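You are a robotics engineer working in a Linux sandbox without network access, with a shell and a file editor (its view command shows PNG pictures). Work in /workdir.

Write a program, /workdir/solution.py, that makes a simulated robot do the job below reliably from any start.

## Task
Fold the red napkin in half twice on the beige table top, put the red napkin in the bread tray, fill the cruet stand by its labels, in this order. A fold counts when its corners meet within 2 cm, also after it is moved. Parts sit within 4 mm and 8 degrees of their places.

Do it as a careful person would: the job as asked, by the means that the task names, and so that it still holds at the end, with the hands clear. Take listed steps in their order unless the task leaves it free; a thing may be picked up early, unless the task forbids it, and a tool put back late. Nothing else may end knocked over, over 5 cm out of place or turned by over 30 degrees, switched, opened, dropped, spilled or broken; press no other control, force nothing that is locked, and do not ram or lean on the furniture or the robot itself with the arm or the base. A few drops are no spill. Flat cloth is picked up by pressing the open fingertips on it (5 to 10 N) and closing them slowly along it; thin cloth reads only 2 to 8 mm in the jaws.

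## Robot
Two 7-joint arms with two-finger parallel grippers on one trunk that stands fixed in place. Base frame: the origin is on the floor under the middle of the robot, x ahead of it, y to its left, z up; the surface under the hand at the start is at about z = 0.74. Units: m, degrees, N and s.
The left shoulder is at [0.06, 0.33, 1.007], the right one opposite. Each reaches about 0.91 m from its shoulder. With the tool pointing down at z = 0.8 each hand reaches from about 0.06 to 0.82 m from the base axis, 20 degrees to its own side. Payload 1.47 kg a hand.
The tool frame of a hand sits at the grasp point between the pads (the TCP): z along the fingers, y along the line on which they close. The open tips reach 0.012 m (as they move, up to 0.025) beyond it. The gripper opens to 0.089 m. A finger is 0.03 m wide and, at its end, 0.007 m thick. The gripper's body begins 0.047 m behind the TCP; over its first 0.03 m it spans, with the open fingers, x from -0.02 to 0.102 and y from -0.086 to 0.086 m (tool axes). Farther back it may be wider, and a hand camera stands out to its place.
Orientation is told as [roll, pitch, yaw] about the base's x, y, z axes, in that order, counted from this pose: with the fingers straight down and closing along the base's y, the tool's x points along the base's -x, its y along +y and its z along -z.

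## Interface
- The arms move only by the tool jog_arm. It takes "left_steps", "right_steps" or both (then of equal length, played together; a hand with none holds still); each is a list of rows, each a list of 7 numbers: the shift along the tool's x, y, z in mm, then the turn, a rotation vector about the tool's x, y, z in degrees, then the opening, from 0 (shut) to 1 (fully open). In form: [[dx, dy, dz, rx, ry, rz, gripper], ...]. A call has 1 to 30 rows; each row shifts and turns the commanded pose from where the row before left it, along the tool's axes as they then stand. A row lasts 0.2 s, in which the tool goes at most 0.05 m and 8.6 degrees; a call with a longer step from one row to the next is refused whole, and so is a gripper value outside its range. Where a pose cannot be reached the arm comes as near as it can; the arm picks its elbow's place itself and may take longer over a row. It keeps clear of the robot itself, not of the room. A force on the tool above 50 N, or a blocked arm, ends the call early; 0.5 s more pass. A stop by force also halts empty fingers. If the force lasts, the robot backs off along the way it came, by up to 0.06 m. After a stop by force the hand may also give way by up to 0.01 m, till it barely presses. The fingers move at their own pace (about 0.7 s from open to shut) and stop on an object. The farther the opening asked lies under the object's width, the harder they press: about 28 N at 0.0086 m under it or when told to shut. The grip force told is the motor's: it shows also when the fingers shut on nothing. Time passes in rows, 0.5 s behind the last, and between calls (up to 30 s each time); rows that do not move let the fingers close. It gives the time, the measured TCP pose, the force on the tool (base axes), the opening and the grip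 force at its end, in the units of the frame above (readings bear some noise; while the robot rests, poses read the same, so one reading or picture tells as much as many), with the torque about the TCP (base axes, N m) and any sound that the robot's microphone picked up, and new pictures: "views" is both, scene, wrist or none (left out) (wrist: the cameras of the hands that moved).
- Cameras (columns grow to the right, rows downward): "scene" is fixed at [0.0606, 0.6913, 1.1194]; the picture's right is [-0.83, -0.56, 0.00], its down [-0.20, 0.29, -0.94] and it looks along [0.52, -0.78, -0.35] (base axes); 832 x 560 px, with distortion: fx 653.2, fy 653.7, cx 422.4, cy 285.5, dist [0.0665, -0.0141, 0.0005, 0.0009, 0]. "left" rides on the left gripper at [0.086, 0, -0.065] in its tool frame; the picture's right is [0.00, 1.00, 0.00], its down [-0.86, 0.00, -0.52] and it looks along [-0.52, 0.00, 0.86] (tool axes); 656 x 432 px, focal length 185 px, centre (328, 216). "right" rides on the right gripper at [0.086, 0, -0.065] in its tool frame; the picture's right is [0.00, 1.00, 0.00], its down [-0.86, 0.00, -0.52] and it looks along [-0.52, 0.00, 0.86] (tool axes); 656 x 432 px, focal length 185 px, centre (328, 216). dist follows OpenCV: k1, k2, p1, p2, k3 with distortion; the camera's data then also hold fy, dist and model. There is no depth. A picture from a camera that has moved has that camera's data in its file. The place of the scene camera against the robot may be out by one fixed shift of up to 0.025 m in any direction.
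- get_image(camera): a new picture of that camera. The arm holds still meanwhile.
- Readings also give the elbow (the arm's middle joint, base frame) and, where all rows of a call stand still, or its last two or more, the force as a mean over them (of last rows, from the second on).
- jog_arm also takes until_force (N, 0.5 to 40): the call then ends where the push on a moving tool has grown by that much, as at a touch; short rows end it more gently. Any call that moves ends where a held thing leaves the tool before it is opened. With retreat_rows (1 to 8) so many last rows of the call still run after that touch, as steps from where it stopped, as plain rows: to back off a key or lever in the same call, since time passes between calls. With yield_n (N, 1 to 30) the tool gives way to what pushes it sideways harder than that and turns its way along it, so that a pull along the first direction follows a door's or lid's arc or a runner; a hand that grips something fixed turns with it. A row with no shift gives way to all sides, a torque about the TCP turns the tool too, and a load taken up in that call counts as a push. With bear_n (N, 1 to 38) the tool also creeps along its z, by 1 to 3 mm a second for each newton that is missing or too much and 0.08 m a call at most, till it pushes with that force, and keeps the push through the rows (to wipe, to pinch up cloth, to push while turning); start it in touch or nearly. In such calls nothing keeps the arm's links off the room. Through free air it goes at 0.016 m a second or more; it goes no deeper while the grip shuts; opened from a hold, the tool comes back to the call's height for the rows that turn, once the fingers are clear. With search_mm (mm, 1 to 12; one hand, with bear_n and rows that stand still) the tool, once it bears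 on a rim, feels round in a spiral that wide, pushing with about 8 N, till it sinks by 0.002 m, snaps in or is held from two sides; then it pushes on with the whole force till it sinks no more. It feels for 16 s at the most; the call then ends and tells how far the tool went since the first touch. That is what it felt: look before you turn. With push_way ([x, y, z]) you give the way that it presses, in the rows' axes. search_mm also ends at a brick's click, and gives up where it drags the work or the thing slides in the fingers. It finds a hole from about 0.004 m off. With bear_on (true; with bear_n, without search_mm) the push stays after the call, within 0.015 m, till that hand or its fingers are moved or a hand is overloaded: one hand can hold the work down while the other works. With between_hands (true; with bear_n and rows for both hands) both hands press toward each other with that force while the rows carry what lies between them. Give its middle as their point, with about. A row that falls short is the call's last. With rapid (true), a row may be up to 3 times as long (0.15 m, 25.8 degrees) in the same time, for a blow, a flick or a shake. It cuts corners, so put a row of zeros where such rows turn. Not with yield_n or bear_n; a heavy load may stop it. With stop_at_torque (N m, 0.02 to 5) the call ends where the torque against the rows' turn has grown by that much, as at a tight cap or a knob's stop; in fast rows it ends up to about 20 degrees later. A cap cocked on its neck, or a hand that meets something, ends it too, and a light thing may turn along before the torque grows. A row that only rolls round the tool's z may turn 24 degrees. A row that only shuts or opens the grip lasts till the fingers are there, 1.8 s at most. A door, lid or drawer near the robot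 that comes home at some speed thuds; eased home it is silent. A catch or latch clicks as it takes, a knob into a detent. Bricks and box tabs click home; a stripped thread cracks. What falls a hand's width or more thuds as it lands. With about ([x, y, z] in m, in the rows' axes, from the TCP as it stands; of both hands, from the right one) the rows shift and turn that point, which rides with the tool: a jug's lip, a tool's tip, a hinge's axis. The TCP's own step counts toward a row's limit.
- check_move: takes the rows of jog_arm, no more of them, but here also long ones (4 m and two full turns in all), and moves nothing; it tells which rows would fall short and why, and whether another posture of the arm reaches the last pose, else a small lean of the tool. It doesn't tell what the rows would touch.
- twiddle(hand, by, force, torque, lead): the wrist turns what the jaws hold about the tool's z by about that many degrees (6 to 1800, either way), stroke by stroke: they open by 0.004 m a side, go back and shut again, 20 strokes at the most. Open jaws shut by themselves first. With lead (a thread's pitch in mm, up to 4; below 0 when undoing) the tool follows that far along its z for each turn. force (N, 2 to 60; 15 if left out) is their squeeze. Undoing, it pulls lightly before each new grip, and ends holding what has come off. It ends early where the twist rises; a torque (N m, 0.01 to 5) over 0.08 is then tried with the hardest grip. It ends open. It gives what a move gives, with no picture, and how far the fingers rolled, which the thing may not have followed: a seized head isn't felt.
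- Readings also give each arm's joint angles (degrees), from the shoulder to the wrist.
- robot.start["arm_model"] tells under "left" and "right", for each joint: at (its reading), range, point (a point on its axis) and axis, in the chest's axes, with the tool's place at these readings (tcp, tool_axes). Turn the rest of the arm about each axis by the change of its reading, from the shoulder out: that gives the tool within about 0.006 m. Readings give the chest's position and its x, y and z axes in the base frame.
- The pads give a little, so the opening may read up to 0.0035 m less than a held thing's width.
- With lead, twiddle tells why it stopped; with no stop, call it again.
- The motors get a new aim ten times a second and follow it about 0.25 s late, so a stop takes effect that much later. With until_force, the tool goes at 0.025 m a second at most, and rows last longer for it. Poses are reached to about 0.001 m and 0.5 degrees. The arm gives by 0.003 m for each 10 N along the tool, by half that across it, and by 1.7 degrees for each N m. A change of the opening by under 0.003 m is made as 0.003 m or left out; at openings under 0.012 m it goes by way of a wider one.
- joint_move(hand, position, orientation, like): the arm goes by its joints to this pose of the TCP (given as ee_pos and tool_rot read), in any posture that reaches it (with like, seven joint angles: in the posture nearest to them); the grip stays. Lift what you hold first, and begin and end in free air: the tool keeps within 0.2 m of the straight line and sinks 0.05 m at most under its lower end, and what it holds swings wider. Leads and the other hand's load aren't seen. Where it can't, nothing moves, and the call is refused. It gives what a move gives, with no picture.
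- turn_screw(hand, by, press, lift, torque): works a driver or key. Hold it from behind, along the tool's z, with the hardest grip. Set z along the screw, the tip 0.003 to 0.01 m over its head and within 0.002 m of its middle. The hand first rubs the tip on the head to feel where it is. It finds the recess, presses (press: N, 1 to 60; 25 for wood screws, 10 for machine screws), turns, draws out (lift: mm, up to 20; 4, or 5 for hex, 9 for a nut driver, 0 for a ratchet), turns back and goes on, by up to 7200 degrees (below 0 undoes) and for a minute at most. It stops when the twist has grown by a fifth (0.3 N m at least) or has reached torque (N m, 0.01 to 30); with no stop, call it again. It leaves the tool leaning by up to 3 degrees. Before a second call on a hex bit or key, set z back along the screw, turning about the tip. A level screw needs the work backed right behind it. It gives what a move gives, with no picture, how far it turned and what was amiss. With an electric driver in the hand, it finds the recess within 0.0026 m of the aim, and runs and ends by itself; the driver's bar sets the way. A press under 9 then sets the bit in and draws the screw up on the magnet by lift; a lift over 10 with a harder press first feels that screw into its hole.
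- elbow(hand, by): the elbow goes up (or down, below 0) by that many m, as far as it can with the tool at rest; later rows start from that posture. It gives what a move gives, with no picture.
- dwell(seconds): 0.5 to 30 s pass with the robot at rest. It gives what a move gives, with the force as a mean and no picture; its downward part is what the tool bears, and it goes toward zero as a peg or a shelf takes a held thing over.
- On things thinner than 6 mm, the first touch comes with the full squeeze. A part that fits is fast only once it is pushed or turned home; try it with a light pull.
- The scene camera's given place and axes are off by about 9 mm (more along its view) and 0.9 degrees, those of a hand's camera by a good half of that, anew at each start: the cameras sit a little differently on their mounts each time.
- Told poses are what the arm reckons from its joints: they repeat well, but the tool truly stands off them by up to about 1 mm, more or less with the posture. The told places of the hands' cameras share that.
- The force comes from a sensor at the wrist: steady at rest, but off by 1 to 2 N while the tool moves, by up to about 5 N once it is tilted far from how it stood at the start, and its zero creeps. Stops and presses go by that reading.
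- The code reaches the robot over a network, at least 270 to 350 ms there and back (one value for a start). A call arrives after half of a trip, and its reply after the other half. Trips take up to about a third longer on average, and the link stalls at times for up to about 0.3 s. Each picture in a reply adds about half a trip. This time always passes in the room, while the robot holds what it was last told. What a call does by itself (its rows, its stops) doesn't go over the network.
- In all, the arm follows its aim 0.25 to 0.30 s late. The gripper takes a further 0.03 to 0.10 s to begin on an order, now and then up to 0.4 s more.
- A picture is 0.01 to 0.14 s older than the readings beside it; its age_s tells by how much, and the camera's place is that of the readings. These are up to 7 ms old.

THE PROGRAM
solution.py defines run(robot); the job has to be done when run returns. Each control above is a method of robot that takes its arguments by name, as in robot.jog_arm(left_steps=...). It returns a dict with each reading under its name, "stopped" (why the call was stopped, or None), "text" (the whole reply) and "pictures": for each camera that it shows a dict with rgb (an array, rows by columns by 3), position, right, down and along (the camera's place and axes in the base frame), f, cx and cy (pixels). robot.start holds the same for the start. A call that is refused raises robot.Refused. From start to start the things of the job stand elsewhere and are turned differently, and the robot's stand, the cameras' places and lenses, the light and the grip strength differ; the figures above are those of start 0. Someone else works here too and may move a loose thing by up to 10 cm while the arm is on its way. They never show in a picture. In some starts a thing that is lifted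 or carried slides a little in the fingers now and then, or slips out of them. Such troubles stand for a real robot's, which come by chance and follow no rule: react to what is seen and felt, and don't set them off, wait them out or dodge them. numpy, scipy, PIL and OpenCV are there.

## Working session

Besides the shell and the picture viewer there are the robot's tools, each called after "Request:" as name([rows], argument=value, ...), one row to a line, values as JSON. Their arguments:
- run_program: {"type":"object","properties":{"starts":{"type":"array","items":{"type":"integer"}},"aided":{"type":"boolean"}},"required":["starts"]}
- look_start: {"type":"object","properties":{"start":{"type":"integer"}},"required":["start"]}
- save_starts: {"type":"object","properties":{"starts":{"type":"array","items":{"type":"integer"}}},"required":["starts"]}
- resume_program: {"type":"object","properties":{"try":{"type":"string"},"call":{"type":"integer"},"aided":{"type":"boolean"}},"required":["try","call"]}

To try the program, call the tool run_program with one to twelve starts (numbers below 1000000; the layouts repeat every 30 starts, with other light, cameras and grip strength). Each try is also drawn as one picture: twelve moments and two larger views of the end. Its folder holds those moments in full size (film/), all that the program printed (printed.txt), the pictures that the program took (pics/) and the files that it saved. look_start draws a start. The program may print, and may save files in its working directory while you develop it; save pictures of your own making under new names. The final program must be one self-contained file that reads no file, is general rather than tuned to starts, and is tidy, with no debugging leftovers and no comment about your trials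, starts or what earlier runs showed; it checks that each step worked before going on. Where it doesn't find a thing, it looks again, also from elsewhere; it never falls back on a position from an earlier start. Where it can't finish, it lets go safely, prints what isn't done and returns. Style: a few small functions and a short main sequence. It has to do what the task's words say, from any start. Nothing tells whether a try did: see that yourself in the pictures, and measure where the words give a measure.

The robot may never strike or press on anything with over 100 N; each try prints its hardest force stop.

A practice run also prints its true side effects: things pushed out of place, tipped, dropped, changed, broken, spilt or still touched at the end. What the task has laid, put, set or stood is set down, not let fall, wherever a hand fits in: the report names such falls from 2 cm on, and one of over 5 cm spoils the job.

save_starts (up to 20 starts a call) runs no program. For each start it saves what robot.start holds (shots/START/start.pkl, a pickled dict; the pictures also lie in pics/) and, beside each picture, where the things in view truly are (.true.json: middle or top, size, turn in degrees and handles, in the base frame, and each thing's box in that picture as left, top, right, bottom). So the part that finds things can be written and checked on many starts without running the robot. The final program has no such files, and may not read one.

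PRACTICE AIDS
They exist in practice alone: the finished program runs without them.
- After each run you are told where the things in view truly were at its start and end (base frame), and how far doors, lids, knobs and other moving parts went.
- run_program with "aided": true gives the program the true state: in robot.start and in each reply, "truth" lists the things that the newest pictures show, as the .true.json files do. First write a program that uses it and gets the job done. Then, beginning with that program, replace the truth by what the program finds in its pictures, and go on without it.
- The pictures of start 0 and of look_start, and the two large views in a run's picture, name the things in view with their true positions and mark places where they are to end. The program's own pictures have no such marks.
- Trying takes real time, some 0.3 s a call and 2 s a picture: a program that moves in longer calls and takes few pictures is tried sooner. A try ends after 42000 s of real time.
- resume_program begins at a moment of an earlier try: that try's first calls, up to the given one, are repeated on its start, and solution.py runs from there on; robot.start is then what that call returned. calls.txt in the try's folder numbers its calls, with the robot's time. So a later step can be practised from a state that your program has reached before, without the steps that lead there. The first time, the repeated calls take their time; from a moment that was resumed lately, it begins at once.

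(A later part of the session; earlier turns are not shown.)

```bash
cd /workdir; wc -l src/*.py; cat src/a_base.py src/b_rig.py src/g_main.py
```

```text
  185 src/a_base.py
  212 src/b_rig.py
  174 src/c_find.py
  159 src/d_napkin.py
   64 src/dev.py
  276 src/e_cruets.py
  469 src/f_cloth.py
   73 src/g_main.py
 1612 total
"""Fold the napkin in half twice, lay it in the bread tray, then fill the cruet stand.

Lengths are in metres and angles in degrees, in the base frame. A hand's pose is
(x, y, z, spin, lean_x, lean_y): spin is the bearing of the camera side of the hand, and
lean is how far the fingers point towards +x and +y instead of straight down.
"""
import itertools
from collections import namedtuple

import cv2
import numpy as np
from scipy.ndimage import gaussian_filter1d, map_coordinates, maximum_filter1d, minimum_filter1d
from scipy.optimize import least_squares, linear_sum_assignment
from scipy.spatial.transform import Rotation

HANDS = ("left", "right")
TABLE_Z = 0.74
OPEN, FINGERTIP = 0.0887, 0.024
UP, DOWN = np.array([0.0, 0.0, 1.0]), np.diag([-1.0, 1.0, -1.0])


class Failed(Exception):
    """A step could not be finished."""


# ---------------------------------------------------------------- geometry

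def vec(*parts):
    return np.hstack(parts).astype(float)


def norm(v):
    return np.linalg.norm(v, axis=-1)


def unit(v):
    return v / np.maximum(norm(v), 1e-9)[..., None]


def heading(angle):
    return np.stack([np.cos(np.radians(angle)), np.sin(np.radians(angle))], -1)


def bearing(v):
    return np.degrees(np.arctan2(v[..., 1], v[..., 0]))


def left_of(v):
    return np.stack([-v[..., 1], v[..., 0]], -1)


def wrap(angle, middle=0, period=360):
    return (angle - middle + period / 2) % period + middle - period / 2


def grid(*ranges):
    return np.stack(np.meshgrid(*ranges, indexing="ij"), -1).reshape(-1, len(ranges))


def at_height(places, z):
    return np.concatenate([places[..., :2], np.full(places.shape[:-1] + (1,), z)], -1)


def turned(rotvec):
    return Rotation.from_rotvec(np.reshape(rotvec, (-1, 3)), degrees=True).as_matrix().reshape(np.shape(rotvec) + (3,))


def tool_axes(pose):
    """The tool's x, y and z as columns, for one pose or many."""
    spin, lean_x, lean_y = np.moveaxis(pose[..., 3:6], -1, 0)
    return (turned(np.stack([lean_y, -lean_x, 0 * spin], -1))
            @ turned(np.stack([0 * spin, 0 * spin, spin + 180], -1)) @ DOWN)


def box(centre, half, rotvec=(0, 0, 0), rounding=0.0):
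    return vec(centre), vec(half), turned(rotvec), rounding


def distance_to(points, boxes):
    """Signed distance from each point to the nearest box."""
    nearest = np.full(points.shape[:-1], 1.0)
    for centre, half, axes, rounding in boxes:
        out = np.abs((points - centre) @ axes) - half
        nearest = np.minimum(nearest, norm(np.maximum(out, 0)) + np.minimum(out.max(-1), 0) - rounding)
    return nearest


def room_for(centres, radii, boxes):
    """Least distance from a set of balls to the boxes."""
    return (distance_to(centres, boxes) - radii).min(-1)


# ---------------------------------------------------------------- kinematics

FOLDED = vec(30, -45, 0, 90, 0, 135, 90)


class Arm:
    """Kinematics and bulk of one arm; every method works on many postures at once."""

    def __init__(self, start, hand):
        model, chest = start["arm_model"][hand], vec(start["chest position"])
        self.sign = 1 if hand == "left" else -1
        self.points, self.axes = np.array(model["point"]) + chest, unit(np.array(model["axis"]))
        self.tcp, self.tool = model["tcp"] + chest, np.array(model["tool_axes"]).T
        self.zero, self.limits = vec(model["at"]), np.array(model["range"]) + [6, -6]
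        self.shoulder = self.points[0]

    def forward(self, joints):
        """TCP, tool axes, and the point and axis of each joint."""
        rot, shift = np.tile(np.eye(3), (len(joints), 1, 1)), np.zeros((len(joints), 3))
        points, axes = [], []
        for point, axis, angle in zip(self.points, self.axes, (joints - self.zero).T):
            points.append(rot @ point + shift)
            axes.append(rot @ axis)
            rot = rot @ turned(np.outer(angle, axis))
            shift = points[-1] - rot @ point
        return rot @ self.tcp + shift, rot @ self.tool, np.stack(points, 1), np.stack(axes, 1)

    def inverse(self, poses, swing):
        """Joint angles with the third one held at swing, and whether they reach the poses."""
        outward, goal = bearing(poses[:, :2] - self.shoulder[:2]), tool_axes(poses)
        joints = np.tile(vec(0, 15, 0, 95, 0, 60, 0), (len(poses), 1))
        joints[:, 2] = swing
        joints[:, 0] = -self.sign * outward - 0.7 * joints[:, 2]
        joints[:, 6] = self.sign * (poses[:, 3] - outward)
        for _ in range(25):
            tcp, tool, points, axes = self.forward(joints)
            error = np.c_[poses[:, :3] - tcp, 0.3 * Rotation.from_matrix(goal @ tool.mT).as_rotvec()]
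            slopes = np.concatenate([np.cross(axes, tcp[:, None] - points), 0.3 * axes], 2)
            slopes[:, 2] = 0
            step = np.degrees(slopes @ np.linalg.solve(slopes.mT @ slopes + 2e-4 * np.eye(6), error[..., None]))[..., 0]
            joints = np.clip(joints + step / np.maximum(1, norm(step) / 30)[:, None], *self.limits.T)
        return joints, (norm(error) < 0.001) & (joints[:, 3] > 30) & (joints[:, 5] > 8)

    def in_reach(self, pose):
        """The pose with the least further lean about the fingertips that the arm needs; low down, both tips stay level."""
        angles, radial = vec(0, 8, -8, 15, -15, 22, -22, 30, -30, 38, -38, 45, -45), unit(pose[:2] - self.shoulder[:2])
        leans = np.concatenate([np.outer(angles[:7 if pose[2] < 0.79 else 0], heading(pose[3])), np.outer(angles, radial)])
        poses = pose + np.c_[np.zeros((len(leans), 4)), leans]
        tools = tool_axes(poses)
        poses[:, :3] += 0.015 * np.abs(tools[:, 2:, 0]) * UP - FINGERTIP * (tools[..., 2] + UP)
        return poses[self.inverse(poses, 0)[1].argmax()]

    def balls(self, joints, opening=OPEN):
        """Centres and radii of balls that cover the arm, with a margin, and its hand."""
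        tcp, tool, points, axes = self.forward(joints)
        elbow, wrist = points[:, 3], points[:, 5]
        knee = wrist - axes[:, 4] * ((wrist - elbow) * axes[:, 4]).sum(1, keepdims=True)
        spine = np.stack([elbow, knee, 0.7 * knee + 0.3 * wrist, 0.4 * knee + 0.6 * wrist, wrist], 1)
        links = np.concatenate([spine, spine - 0.08 * axes[:, [3, 3, 3, 5, 5]], points[:, 6:]], 1)
        hand, radii = hand_balls(tcp, tool, opening)
        return np.concatenate([links, hand], 1), np.r_[np.full(links.shape[1], 0.066), radii]

    def clearance(self, joints, opening, boxes):
        return room_for(*self.balls(joints, opening), boxes)

    def route(self, start, goal, boxes):
        """Postures that lead to goal: straight there, or by way of others where that gives more room."""
        stops = np.array([start, goal, np.r_[goal[:6], start[6]], np.r_[start[:6], goal[6]]]
                         + [vec(base, *FOLDED[1:]) for base in (start[0], FOLDED[0])]
                         + [vec(40, -15, 0, 120, 0, 75, roll) for roll in (start[6], goal[6])])
        legs = np.linspace(stops[:, None] + 0 * stops, stops + 0 * stops[:, None], 12)
        lack = np.maximum(0.02 - self.clearance(legs.reshape(-1, 7), OPEN, boxes), 0).reshape(legs.shape[:3])
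        cost = 1 + np.abs(legs[-1] - legs[0]).max(-1) / 90 + 10 * lack.sum(0) + 300 * np.maximum(np.diff(lack, axis=0), 0).sum(0)
        ways = [(0, *between, 1) for count in range(3) for between in itertools.permutations(range(2, len(stops)), count)]
        return stops[list(min(ways, key=lambda way: cost[way[:-1], way[1:]].sum())[1:])]


def hand_balls(tcp, tool, opening):
    """Centres and radii of balls that cover a hand with its camera."""
    finger = [(x, side * (opening / 2 + y), z, r) for x in (-0.011, 0.011) for side in (-1, 1)
              for y, z, r in ((0.004, 0.02, 0.005), (0.004, 0.005, 0.005), (0.018, -0.018, 0.011),
                              (0.025, -0.035, 0.012), (0.03, -0.052, 0.012))]
    body = [(0, y, z, 0.04) for y in (-0.022, 0.022) for z in (-0.105, -0.14)]
    balls = np.array(finger + body + [(0.086, 0, -0.07, 0.03), (0.06, 0, -0.11, 0.02)])
    return tcp[..., None, :] + balls[:, :3] @ tool.mT, balls[:, 3]


def furniture(table):
    """Keep-out zones round the table's middle: the cabinet, its handle, the mixer and the leaflet."""
    middle = vec(table, TABLE_Z)
    return [box(middle + (0.25, -0.895, 0), (0.5, 0.5, 2)), box(middle + (-0.28, -0.92, 0), (0.04, 0.5, 0.52)),
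            box(middle + (-0.1, 0.75, 0), (0.25, 0.3, 0.2)),
            box(middle + (0.235, 0.035, 0.124), (0.17, 0.285, 0.01), (0, -54, 0))]


# ---------------------------------------------------------------- cameras

class View:
    """One picture of a hand's camera, put right by how the camera sits on its mount (mm and degrees, picture axes)."""

    def __init__(self, picture, mount=np.zeros(6)):
        axes = np.c_[picture["right"], picture["down"], picture["along"]]
        self.position, self.axes = picture["position"] + axes @ mount[:3] / 1000, axes @ turned(mount[3:])
        self.focal, self.middle = picture["f"], vec(picture["cx"], picture["cy"]) - 0.5
        self.rgb = picture["rgb"].astype(np.float32)
        self.clear = np.ones(self.rgb.shape[:2], np.float32)
        self.tones = cv2.GaussianBlur(np.log(self.rgb + 20), (0, 0), 0.6)
        self.warmth = self.tones[..., 0] - self.tones[..., 2]
        down, right = np.gradient(self.tones, axis=(0, 1))
        self.slopes = np.stack([(right * right).sum(2), (right * down).sum(2), (down * down).sum(2)], -1)

    def hide_fingers(self, tcp, tool, width):
        """Mark the pixels that the fingers, and anything between them, may cover."""
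        tip, half = 0.012 if width > 0.085 else 0.026, width / 2
        finger = np.array([(0.017, 0, 0), (0.017, 0.011, 0), (0.017, 0.014, -0.025), (0.02, 0.04, -0.036),
                           (0.02, 0.05, -0.055), (-0.017, 0, -0.055), (-0.017, -0.001, 0)]) + (0, half, tip)
        shapes = [self.project(tcp + finger * (1, side, 1) @ tool.T).astype(np.int32) for side in (-1, 1)]
        for shape in shapes if width > 0.045 else [np.concatenate(shapes)]:
            cv2.fillConvexPoly(self.clear, cv2.convexHull(shape), 0)
        self.clear[shapes[0][4, 1]:] = 0
        return self

    def balance(self, table):
        """Measure colours against the table top's, as (brightness, red less green, green less blue)."""
        points = at_height(table + grid(np.arange(-0.35, 0.12, 0.01), np.arange(-0.35, 0.35, 0.01)), TABLE_Z)
        colours = self.tones @ np.float32([[1 / 3, 1, 0], [1 / 3, -1, 1], [1 / 3, 0, -1]])
        self.colours = colours - np.median(self.sample(colours, points)[self.sees(points)], 0)
        return self

    def project(self, points):
        rays = (points - self.position) @ self.axes
        return self.middle + self.focal * rays[..., :2] / np.maximum(rays[..., 2:], 1e-3)

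    def sample(self, image, points):
        """An image derived from the picture, read at these points; 0 outside it."""
        pixels = self.project(points).astype(np.float32).reshape(-1, 1, 2)
        parts = [cv2.remap(image, pixels[i:i + 30000], None, cv2.INTER_LINEAR) for i in range(0, len(pixels), 30000)]
        return np.concatenate(parts).reshape(points.shape[:-1] + image.shape[2:])

    def sees(self, points):
        return self.sample(self.clear, points) > 0.99


# Stretches of an open finger's outline as its camera sees it (tool axes, mm).
FINGER_OUTLINE = np.array([[(15, 50.2, 10.1), (15, 48, 10.1)], [(10, 44.5, 10), (-10, 44.5, 10)],
                           [(-15, 44.9, 7), (-15, 44.9, -16)], [(15, 53.1, -18), (15, 52.7, -6)],
                           [(15, 52.1, 2), (15, 52, 9)]]) / 1000


def calibrate(pictures, tcp, tool):
    """How the camera sits on its mount, from where its open fingers show in the pictures."""
    view = View(pictures[-1])
    bright = np.max([p["rgb"].mean(2) for p in pictures], 0)
    lines = tcp + np.stack([FINGER_OUTLINE, FINGER_OUTLINE[:, ::-1] * (1, -1, 1)]).reshape(-1, 2, 3) @ tool.T
    points = (np.linspace(lines[:, 0], lines[:, 1], 5, axis=1).reshape(-1, 3) - view.position) @ view.axes
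    outward = left_of(unit(view.project(lines[:, 1]) - view.project(lines[:, 0]))).repeat(5, 0)

    def pixels(mount):
        rays = (points - mount[..., None, :3] / 1000) @ turned(mount[..., 3:])
        return view.middle + view.focal * rays[..., :2] / rays[..., 2:]

    def shade(where):
        return np.log(map_coordinates(bright, [where[..., 1], where[..., 0]], order=1) + 10)

    mounts, steps = grid(*[np.arange(-21, 22, 1.5)] * 3, *[[0]] * 3), np.linspace(-3.5, 3.5, 29)
    mount = mounts[(shade(pixels(mounts) + 1.5 * outward) - shade(pixels(mounts) - 1.5 * outward)).sum(1).argmax()]
    for _ in range(5):
        rise = np.maximum(np.diff(shade(pixels(mount)[:, None] + steps[:, None] * outward[:, None])), 0) ** 2 + 1e-9
        edge = pixels(mount) + outward * (rise @ (steps[1:] + steps[:-1]) / 2 / rise.sum(1))[:, None]
        mount = least_squares(lambda guess: np.r_[((pixels(guess) - edge) * outward).sum(1), (4, 2, 1.5) * guess[3:]],
                              mount, loss="soft_l1", f_scale=0.5).x
    return mount


# ---------------------------------------------------------------- motion

class Rig:
    """The robot, its latest readings, and what is known about its cameras and the table's place."""

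    def __init__(self, robot):
        self.robot, self.reading = robot, robot.start
        self.arms = {hand: Arm(robot.start, hand) for hand in HANDS}
        self.opening = dict.fromkeys(HANDS, OPEN)
        self.mounts, self.table = dict.fromkeys(HANDS, np.zeros(6)), None

    def call(self, control, **arguments):
        self.reading = getattr(self.robot, control)(**arguments)
        return self.reading["stopped"]

    def joints(self, hand):
        return vec(self.reading[hand + "_joint angles"])

    def width(self, hand):
        return self.reading[hand + "_grip_width"]

    def tool(self, hand):
        return Rotation.from_euler("xyz", self.reading[hand + "_tool_rot"], degrees=True).as_matrix() @ DOWN

    def pose(self, hand):
        tcp, tool = vec(self.reading[hand + "_ee_pos"]), self.tool(hand)
        lean = np.degrees(np.arccos(min(1, -tool[2, 2]))) * unit(tool[:2, 2])
        spin = bearing(turned([-lean[1], lean[0], 0]) @ tool[:, 0])
        arm = self.arms[hand]
        return vec(tcp, wrap(spin, bearing(tcp - arm.shoulder) + arm.sign * self.joints(hand)[6]), lean)

    def picture(self, hand):
        return self.robot.get_image(camera=hand)["pictures"][hand]

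    def look(self, hand):
        view = View(self.picture(hand), self.mounts[hand])
        return view.hide_fingers(self.pose(hand)[:3], self.tool(hand), self.width(hand))

    def move(self, ways, step=0.04, **options):
        """Take each hand along straight lines through its waypoints; returns why it stopped early, if it did.

        A waypoint may give: to (the pose or its first part), by (a shift), z, spin, lean, opening, rows.
        """
        ways = {hand: way if isinstance(way, list) else [way] for hand, way in ways.items()}
        paths = {hand: [vec(self.pose(hand), self.opening[hand])] for hand in ways}
        for points in itertools.zip_longest(*ways.values(), fillvalue={}):
            goals = [waypoint(path[-1], point) for path, point in zip(paths.values(), points)]
            spans = [goal - path[-1] for path, goal in zip(paths.values(), goals)]
            count = max([p.get("rows", 1) for p in points] + [norm(s[:3]) / step for s in spans]
                        + [(abs(s[3]) + norm(s[4:6])) / 8 for s in spans])
            for path, goal in zip(paths.values(), goals):
                path.extend(np.linspace(path[-1], goal, int(np.ceil(count)) + 1)[1:])
        rows = {hand: as_rows(np.array(path)) for hand, path in paths.items()}
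        for first in range(0, len(next(iter(rows.values()))), 30):
            part = {hand: rows[hand][first:first + 30] for hand in rows}
            stopped = self.call("jog_arm", **{hand + "_steps": part[hand] for hand in part}, **options)
            self.opening.update({hand: part[hand][-1][6] * OPEN for hand in part})
            if stopped:
                return stopped
            slack = 0.03 if "bear_n" in options else 0.012
            if any(norm(self.pose(hand)[:3] - paths[hand][first + len(part[hand])][:3]) > slack for hand in part):
                log('SHORT', [(h, self.pose(h), paths[h][-1]) for h in part])
                return "fell short"
        return None

    def swing(self, hand, joints, halvings=2):
        """Go straight to a posture by the joints, in shorter legs if the robot refuses."""
        tcp, tool = self.arms[hand].forward(joints[None])[:2]
        angles = Rotation.from_matrix(tool[0] @ DOWN).as_euler("xyz", degrees=True)
        try:
            return self.call("joint_move", hand=hand, position=tcp[0].tolist(), orientation=angles.tolist(),
                             like=joints.tolist())
        except self.robot.Refused:
            if not halvings:
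                return "refused"
        return self.swing(hand, (self.joints(hand) + joints) / 2, halvings - 1) or self.swing(hand, joints, halvings - 1)

    def go_to(self, hand, joints):
        """Bring a raised hand to a posture, round the furniture and the other arm."""
        other = other_hand(hand)
        centres, radii = self.arms[other].balls(self.joints(other)[None])
        boxes = [box(centre, (0, 0, 0), rounding=radius) for centre, radius in zip(centres[0], radii) if radius > 0.025]
        if self.table is not None:
            boxes += furniture(self.table) + [box(vec(self.table, TABLE_Z), (0.38, 0.36, 0.1))]
        for _ in range(3):
            if np.abs(joints - self.joints(hand)).max() < 3:
                return
            if not any(self.swing(hand, stop) for stop in self.arms[hand].route(self.joints(hand), joints, boxes)):
                return
            self.move({hand: dict(by=(0, 0.03 * np.sign(0.05 - self.pose(hand)[1]), 0.03))})
        raise Failed(f"the {hand} arm finds no way")

    def travel(self, hand, pose):
        """Go to a pose through free air, with the elbow as square as the furniture allows."""
        arm, swings = self.arms[hand], vec(0, -20, -40)
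        joints, reached = arm.inverse(np.tile(arm.in_reach(pose), (3, 1)), swings)
        room = np.minimum(arm.clearance(joints, OPEN, [] if self.table is None else furniture(self.table)), 0.03)
        self.go_to(hand, joints[np.where(reached, room + 1e-4 * swings, -1).argmax()])

    def travel_both(self, poses):
        """Move both hands, first the one whose goal is farther from the other hand."""
        for hand in sorted(HANDS, key=lambda hand: -norm(poses[hand][:3] - self.pose(other_hand(hand))[:3])):
            self.travel(hand, poses[hand])

    def rest(self, hand):
        """Bring a raised hand to its resting place, out of the other one's way."""
        if hand == "left":
            self.travel(hand, vec(0.28, 0.42, 1.1, 20, 0, 0))
        else:
            self.go_to(hand, FOLDED)


def other_hand(hand):
    return HANDS[hand == "left"]


def waypoint(state, point):
    """The pose and opening that a waypoint asks for, starting from state."""
    state = state.copy()
    for key, first in (("to", 0), ("z", 2), ("spin", 3), ("lean", 4), ("opening", 6)):
        if key in point:
            state[first:first + np.size(point[key])] = point[key]
    state[:3] += point.get("by", 0)
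    return state


def as_rows(path):
    tools = tool_axes(path)
    shifts = (np.diff(path[:, :3], axis=0)[:, None] @ tools[:-1])[:, 0]
    turns = Rotation.from_matrix(tools[:-1].mT @ tools[1:]).as_rotvec(degrees=True)
    return np.c_[1000 * shifts, turns, np.clip(path[1:, 6] / OPEN, 0, 1)].tolist()


# ---------------------------------------------------------------- the job

CORNER_GAP, PATIENCE = 0.016, 1500


def slack(rig):
    """By what factor the checks on a fold are eased: a little as time goes on, and wholly once patience runs out."""
    return np.interp(rig.reading["time"], (0.5 * PATIENCE, PATIENCE, PATIENCE + 1), (1, 1.3, 20))


def fold_twice(rig, scene, facing):
    """Fold the napkin, and open it again, until its corners meet; returns it and the ways that its open sides face."""
    while rig.reading["time"] < 1.5 * PATIENCE:
        facing = hem_way = first_fold(rig, scene, spread(rig, scene, facing))
        if hem_way is not None and (held := pinch_middle(rig, scene, hem_way, slack(rig))):
            fold, facing = second_fold(rig, scene, *held)
            ways = np.array([facing, left_of(facing) * np.sign(left_of(facing) @ hem_way)])
            rig.move({hand: dict(z=0.95) for hand in HANDS})
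            rig.rest("right")
            napkin, gap = inspect(rig, scene, fold + SIDE / 4 * facing, ways)
            if gap < CORNER_GAP * slack(rig):
                return napkin, ways
            gather(rig, scene.spread)
    raise Failed("the napkin's corners do not meet")


def fold_into_tray(rig, scene):
    """Fold the napkin and lay it in the tray; it is taken out and folded anew if its corners part on the way."""
    facing = None
    gather(rig, scene.spread)
    while True:
        napkin, ways = fold_twice(rig, scene, facing)
        laid = put_in_tray(rig, scene, napkin, ways[0])
        ways = ways @ turned((scene.tray[2] + 90 - bearing(ways[0])) * UP)[:2, :2].T
        facing = None if laid else ways[0]
        if not laid:
            gather(rig, scene.spread)
        elif (gap := inspect(rig, scene, scene.tray[:2], ways, TABLE_Z + 0.008)[1]) < CORNER_GAP * slack(rig) + 0.003:
            return gap
        else:
            take_out(rig, scene, ways)


def take_out(rig, scene, ways):
    """Lift the napkin out of the tray by its top layer, so that it falls open."""
    pose = vec(scene.tray[:2] + 0.04 * ways.sum(0), PINCH_Z + 0.012, scene.tray[2], 0, 0)
    draw_out(rig, scene, rig.arms["left"].in_reach(pose), 0.33)


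def stand_clear(rig):
    """Set down whatever the hands hold, open them and raise them."""
    for hand in HANDS:
        if rig.opening[hand] == 0:
            rig.move({hand: dict(z=PINCH_Z + 0.005)}, until_force=3)
        if rig.pose(hand)[2] < 1 or rig.opening[hand] == 0:
            rig.move({hand: [dict(opening=max(LOOSE, rig.width(hand)), rows=4), dict(z=1.0)]})


def run(robot):
    rig, left = Rig(robot), ["fold the napkin and put it in the tray", "fill the cruet stand"]
    try:
        find_bearings(rig)
        gap = fold_into_tray(rig, make_room(rig, survey(rig)))
        if gap > 0.02:
            print(f"Not done well: the napkin's corners seem to lie {100 * gap:.1f} cm apart.")
        left.pop(0)
        rig.move({"left": dict(z=1.0)})
        fill_stand(rig)
    except (Failed, robot.Refused) as reason:
        print(f"Not done: {'; '.join(left)} ({reason}).")
    stand_clear(rig)
```

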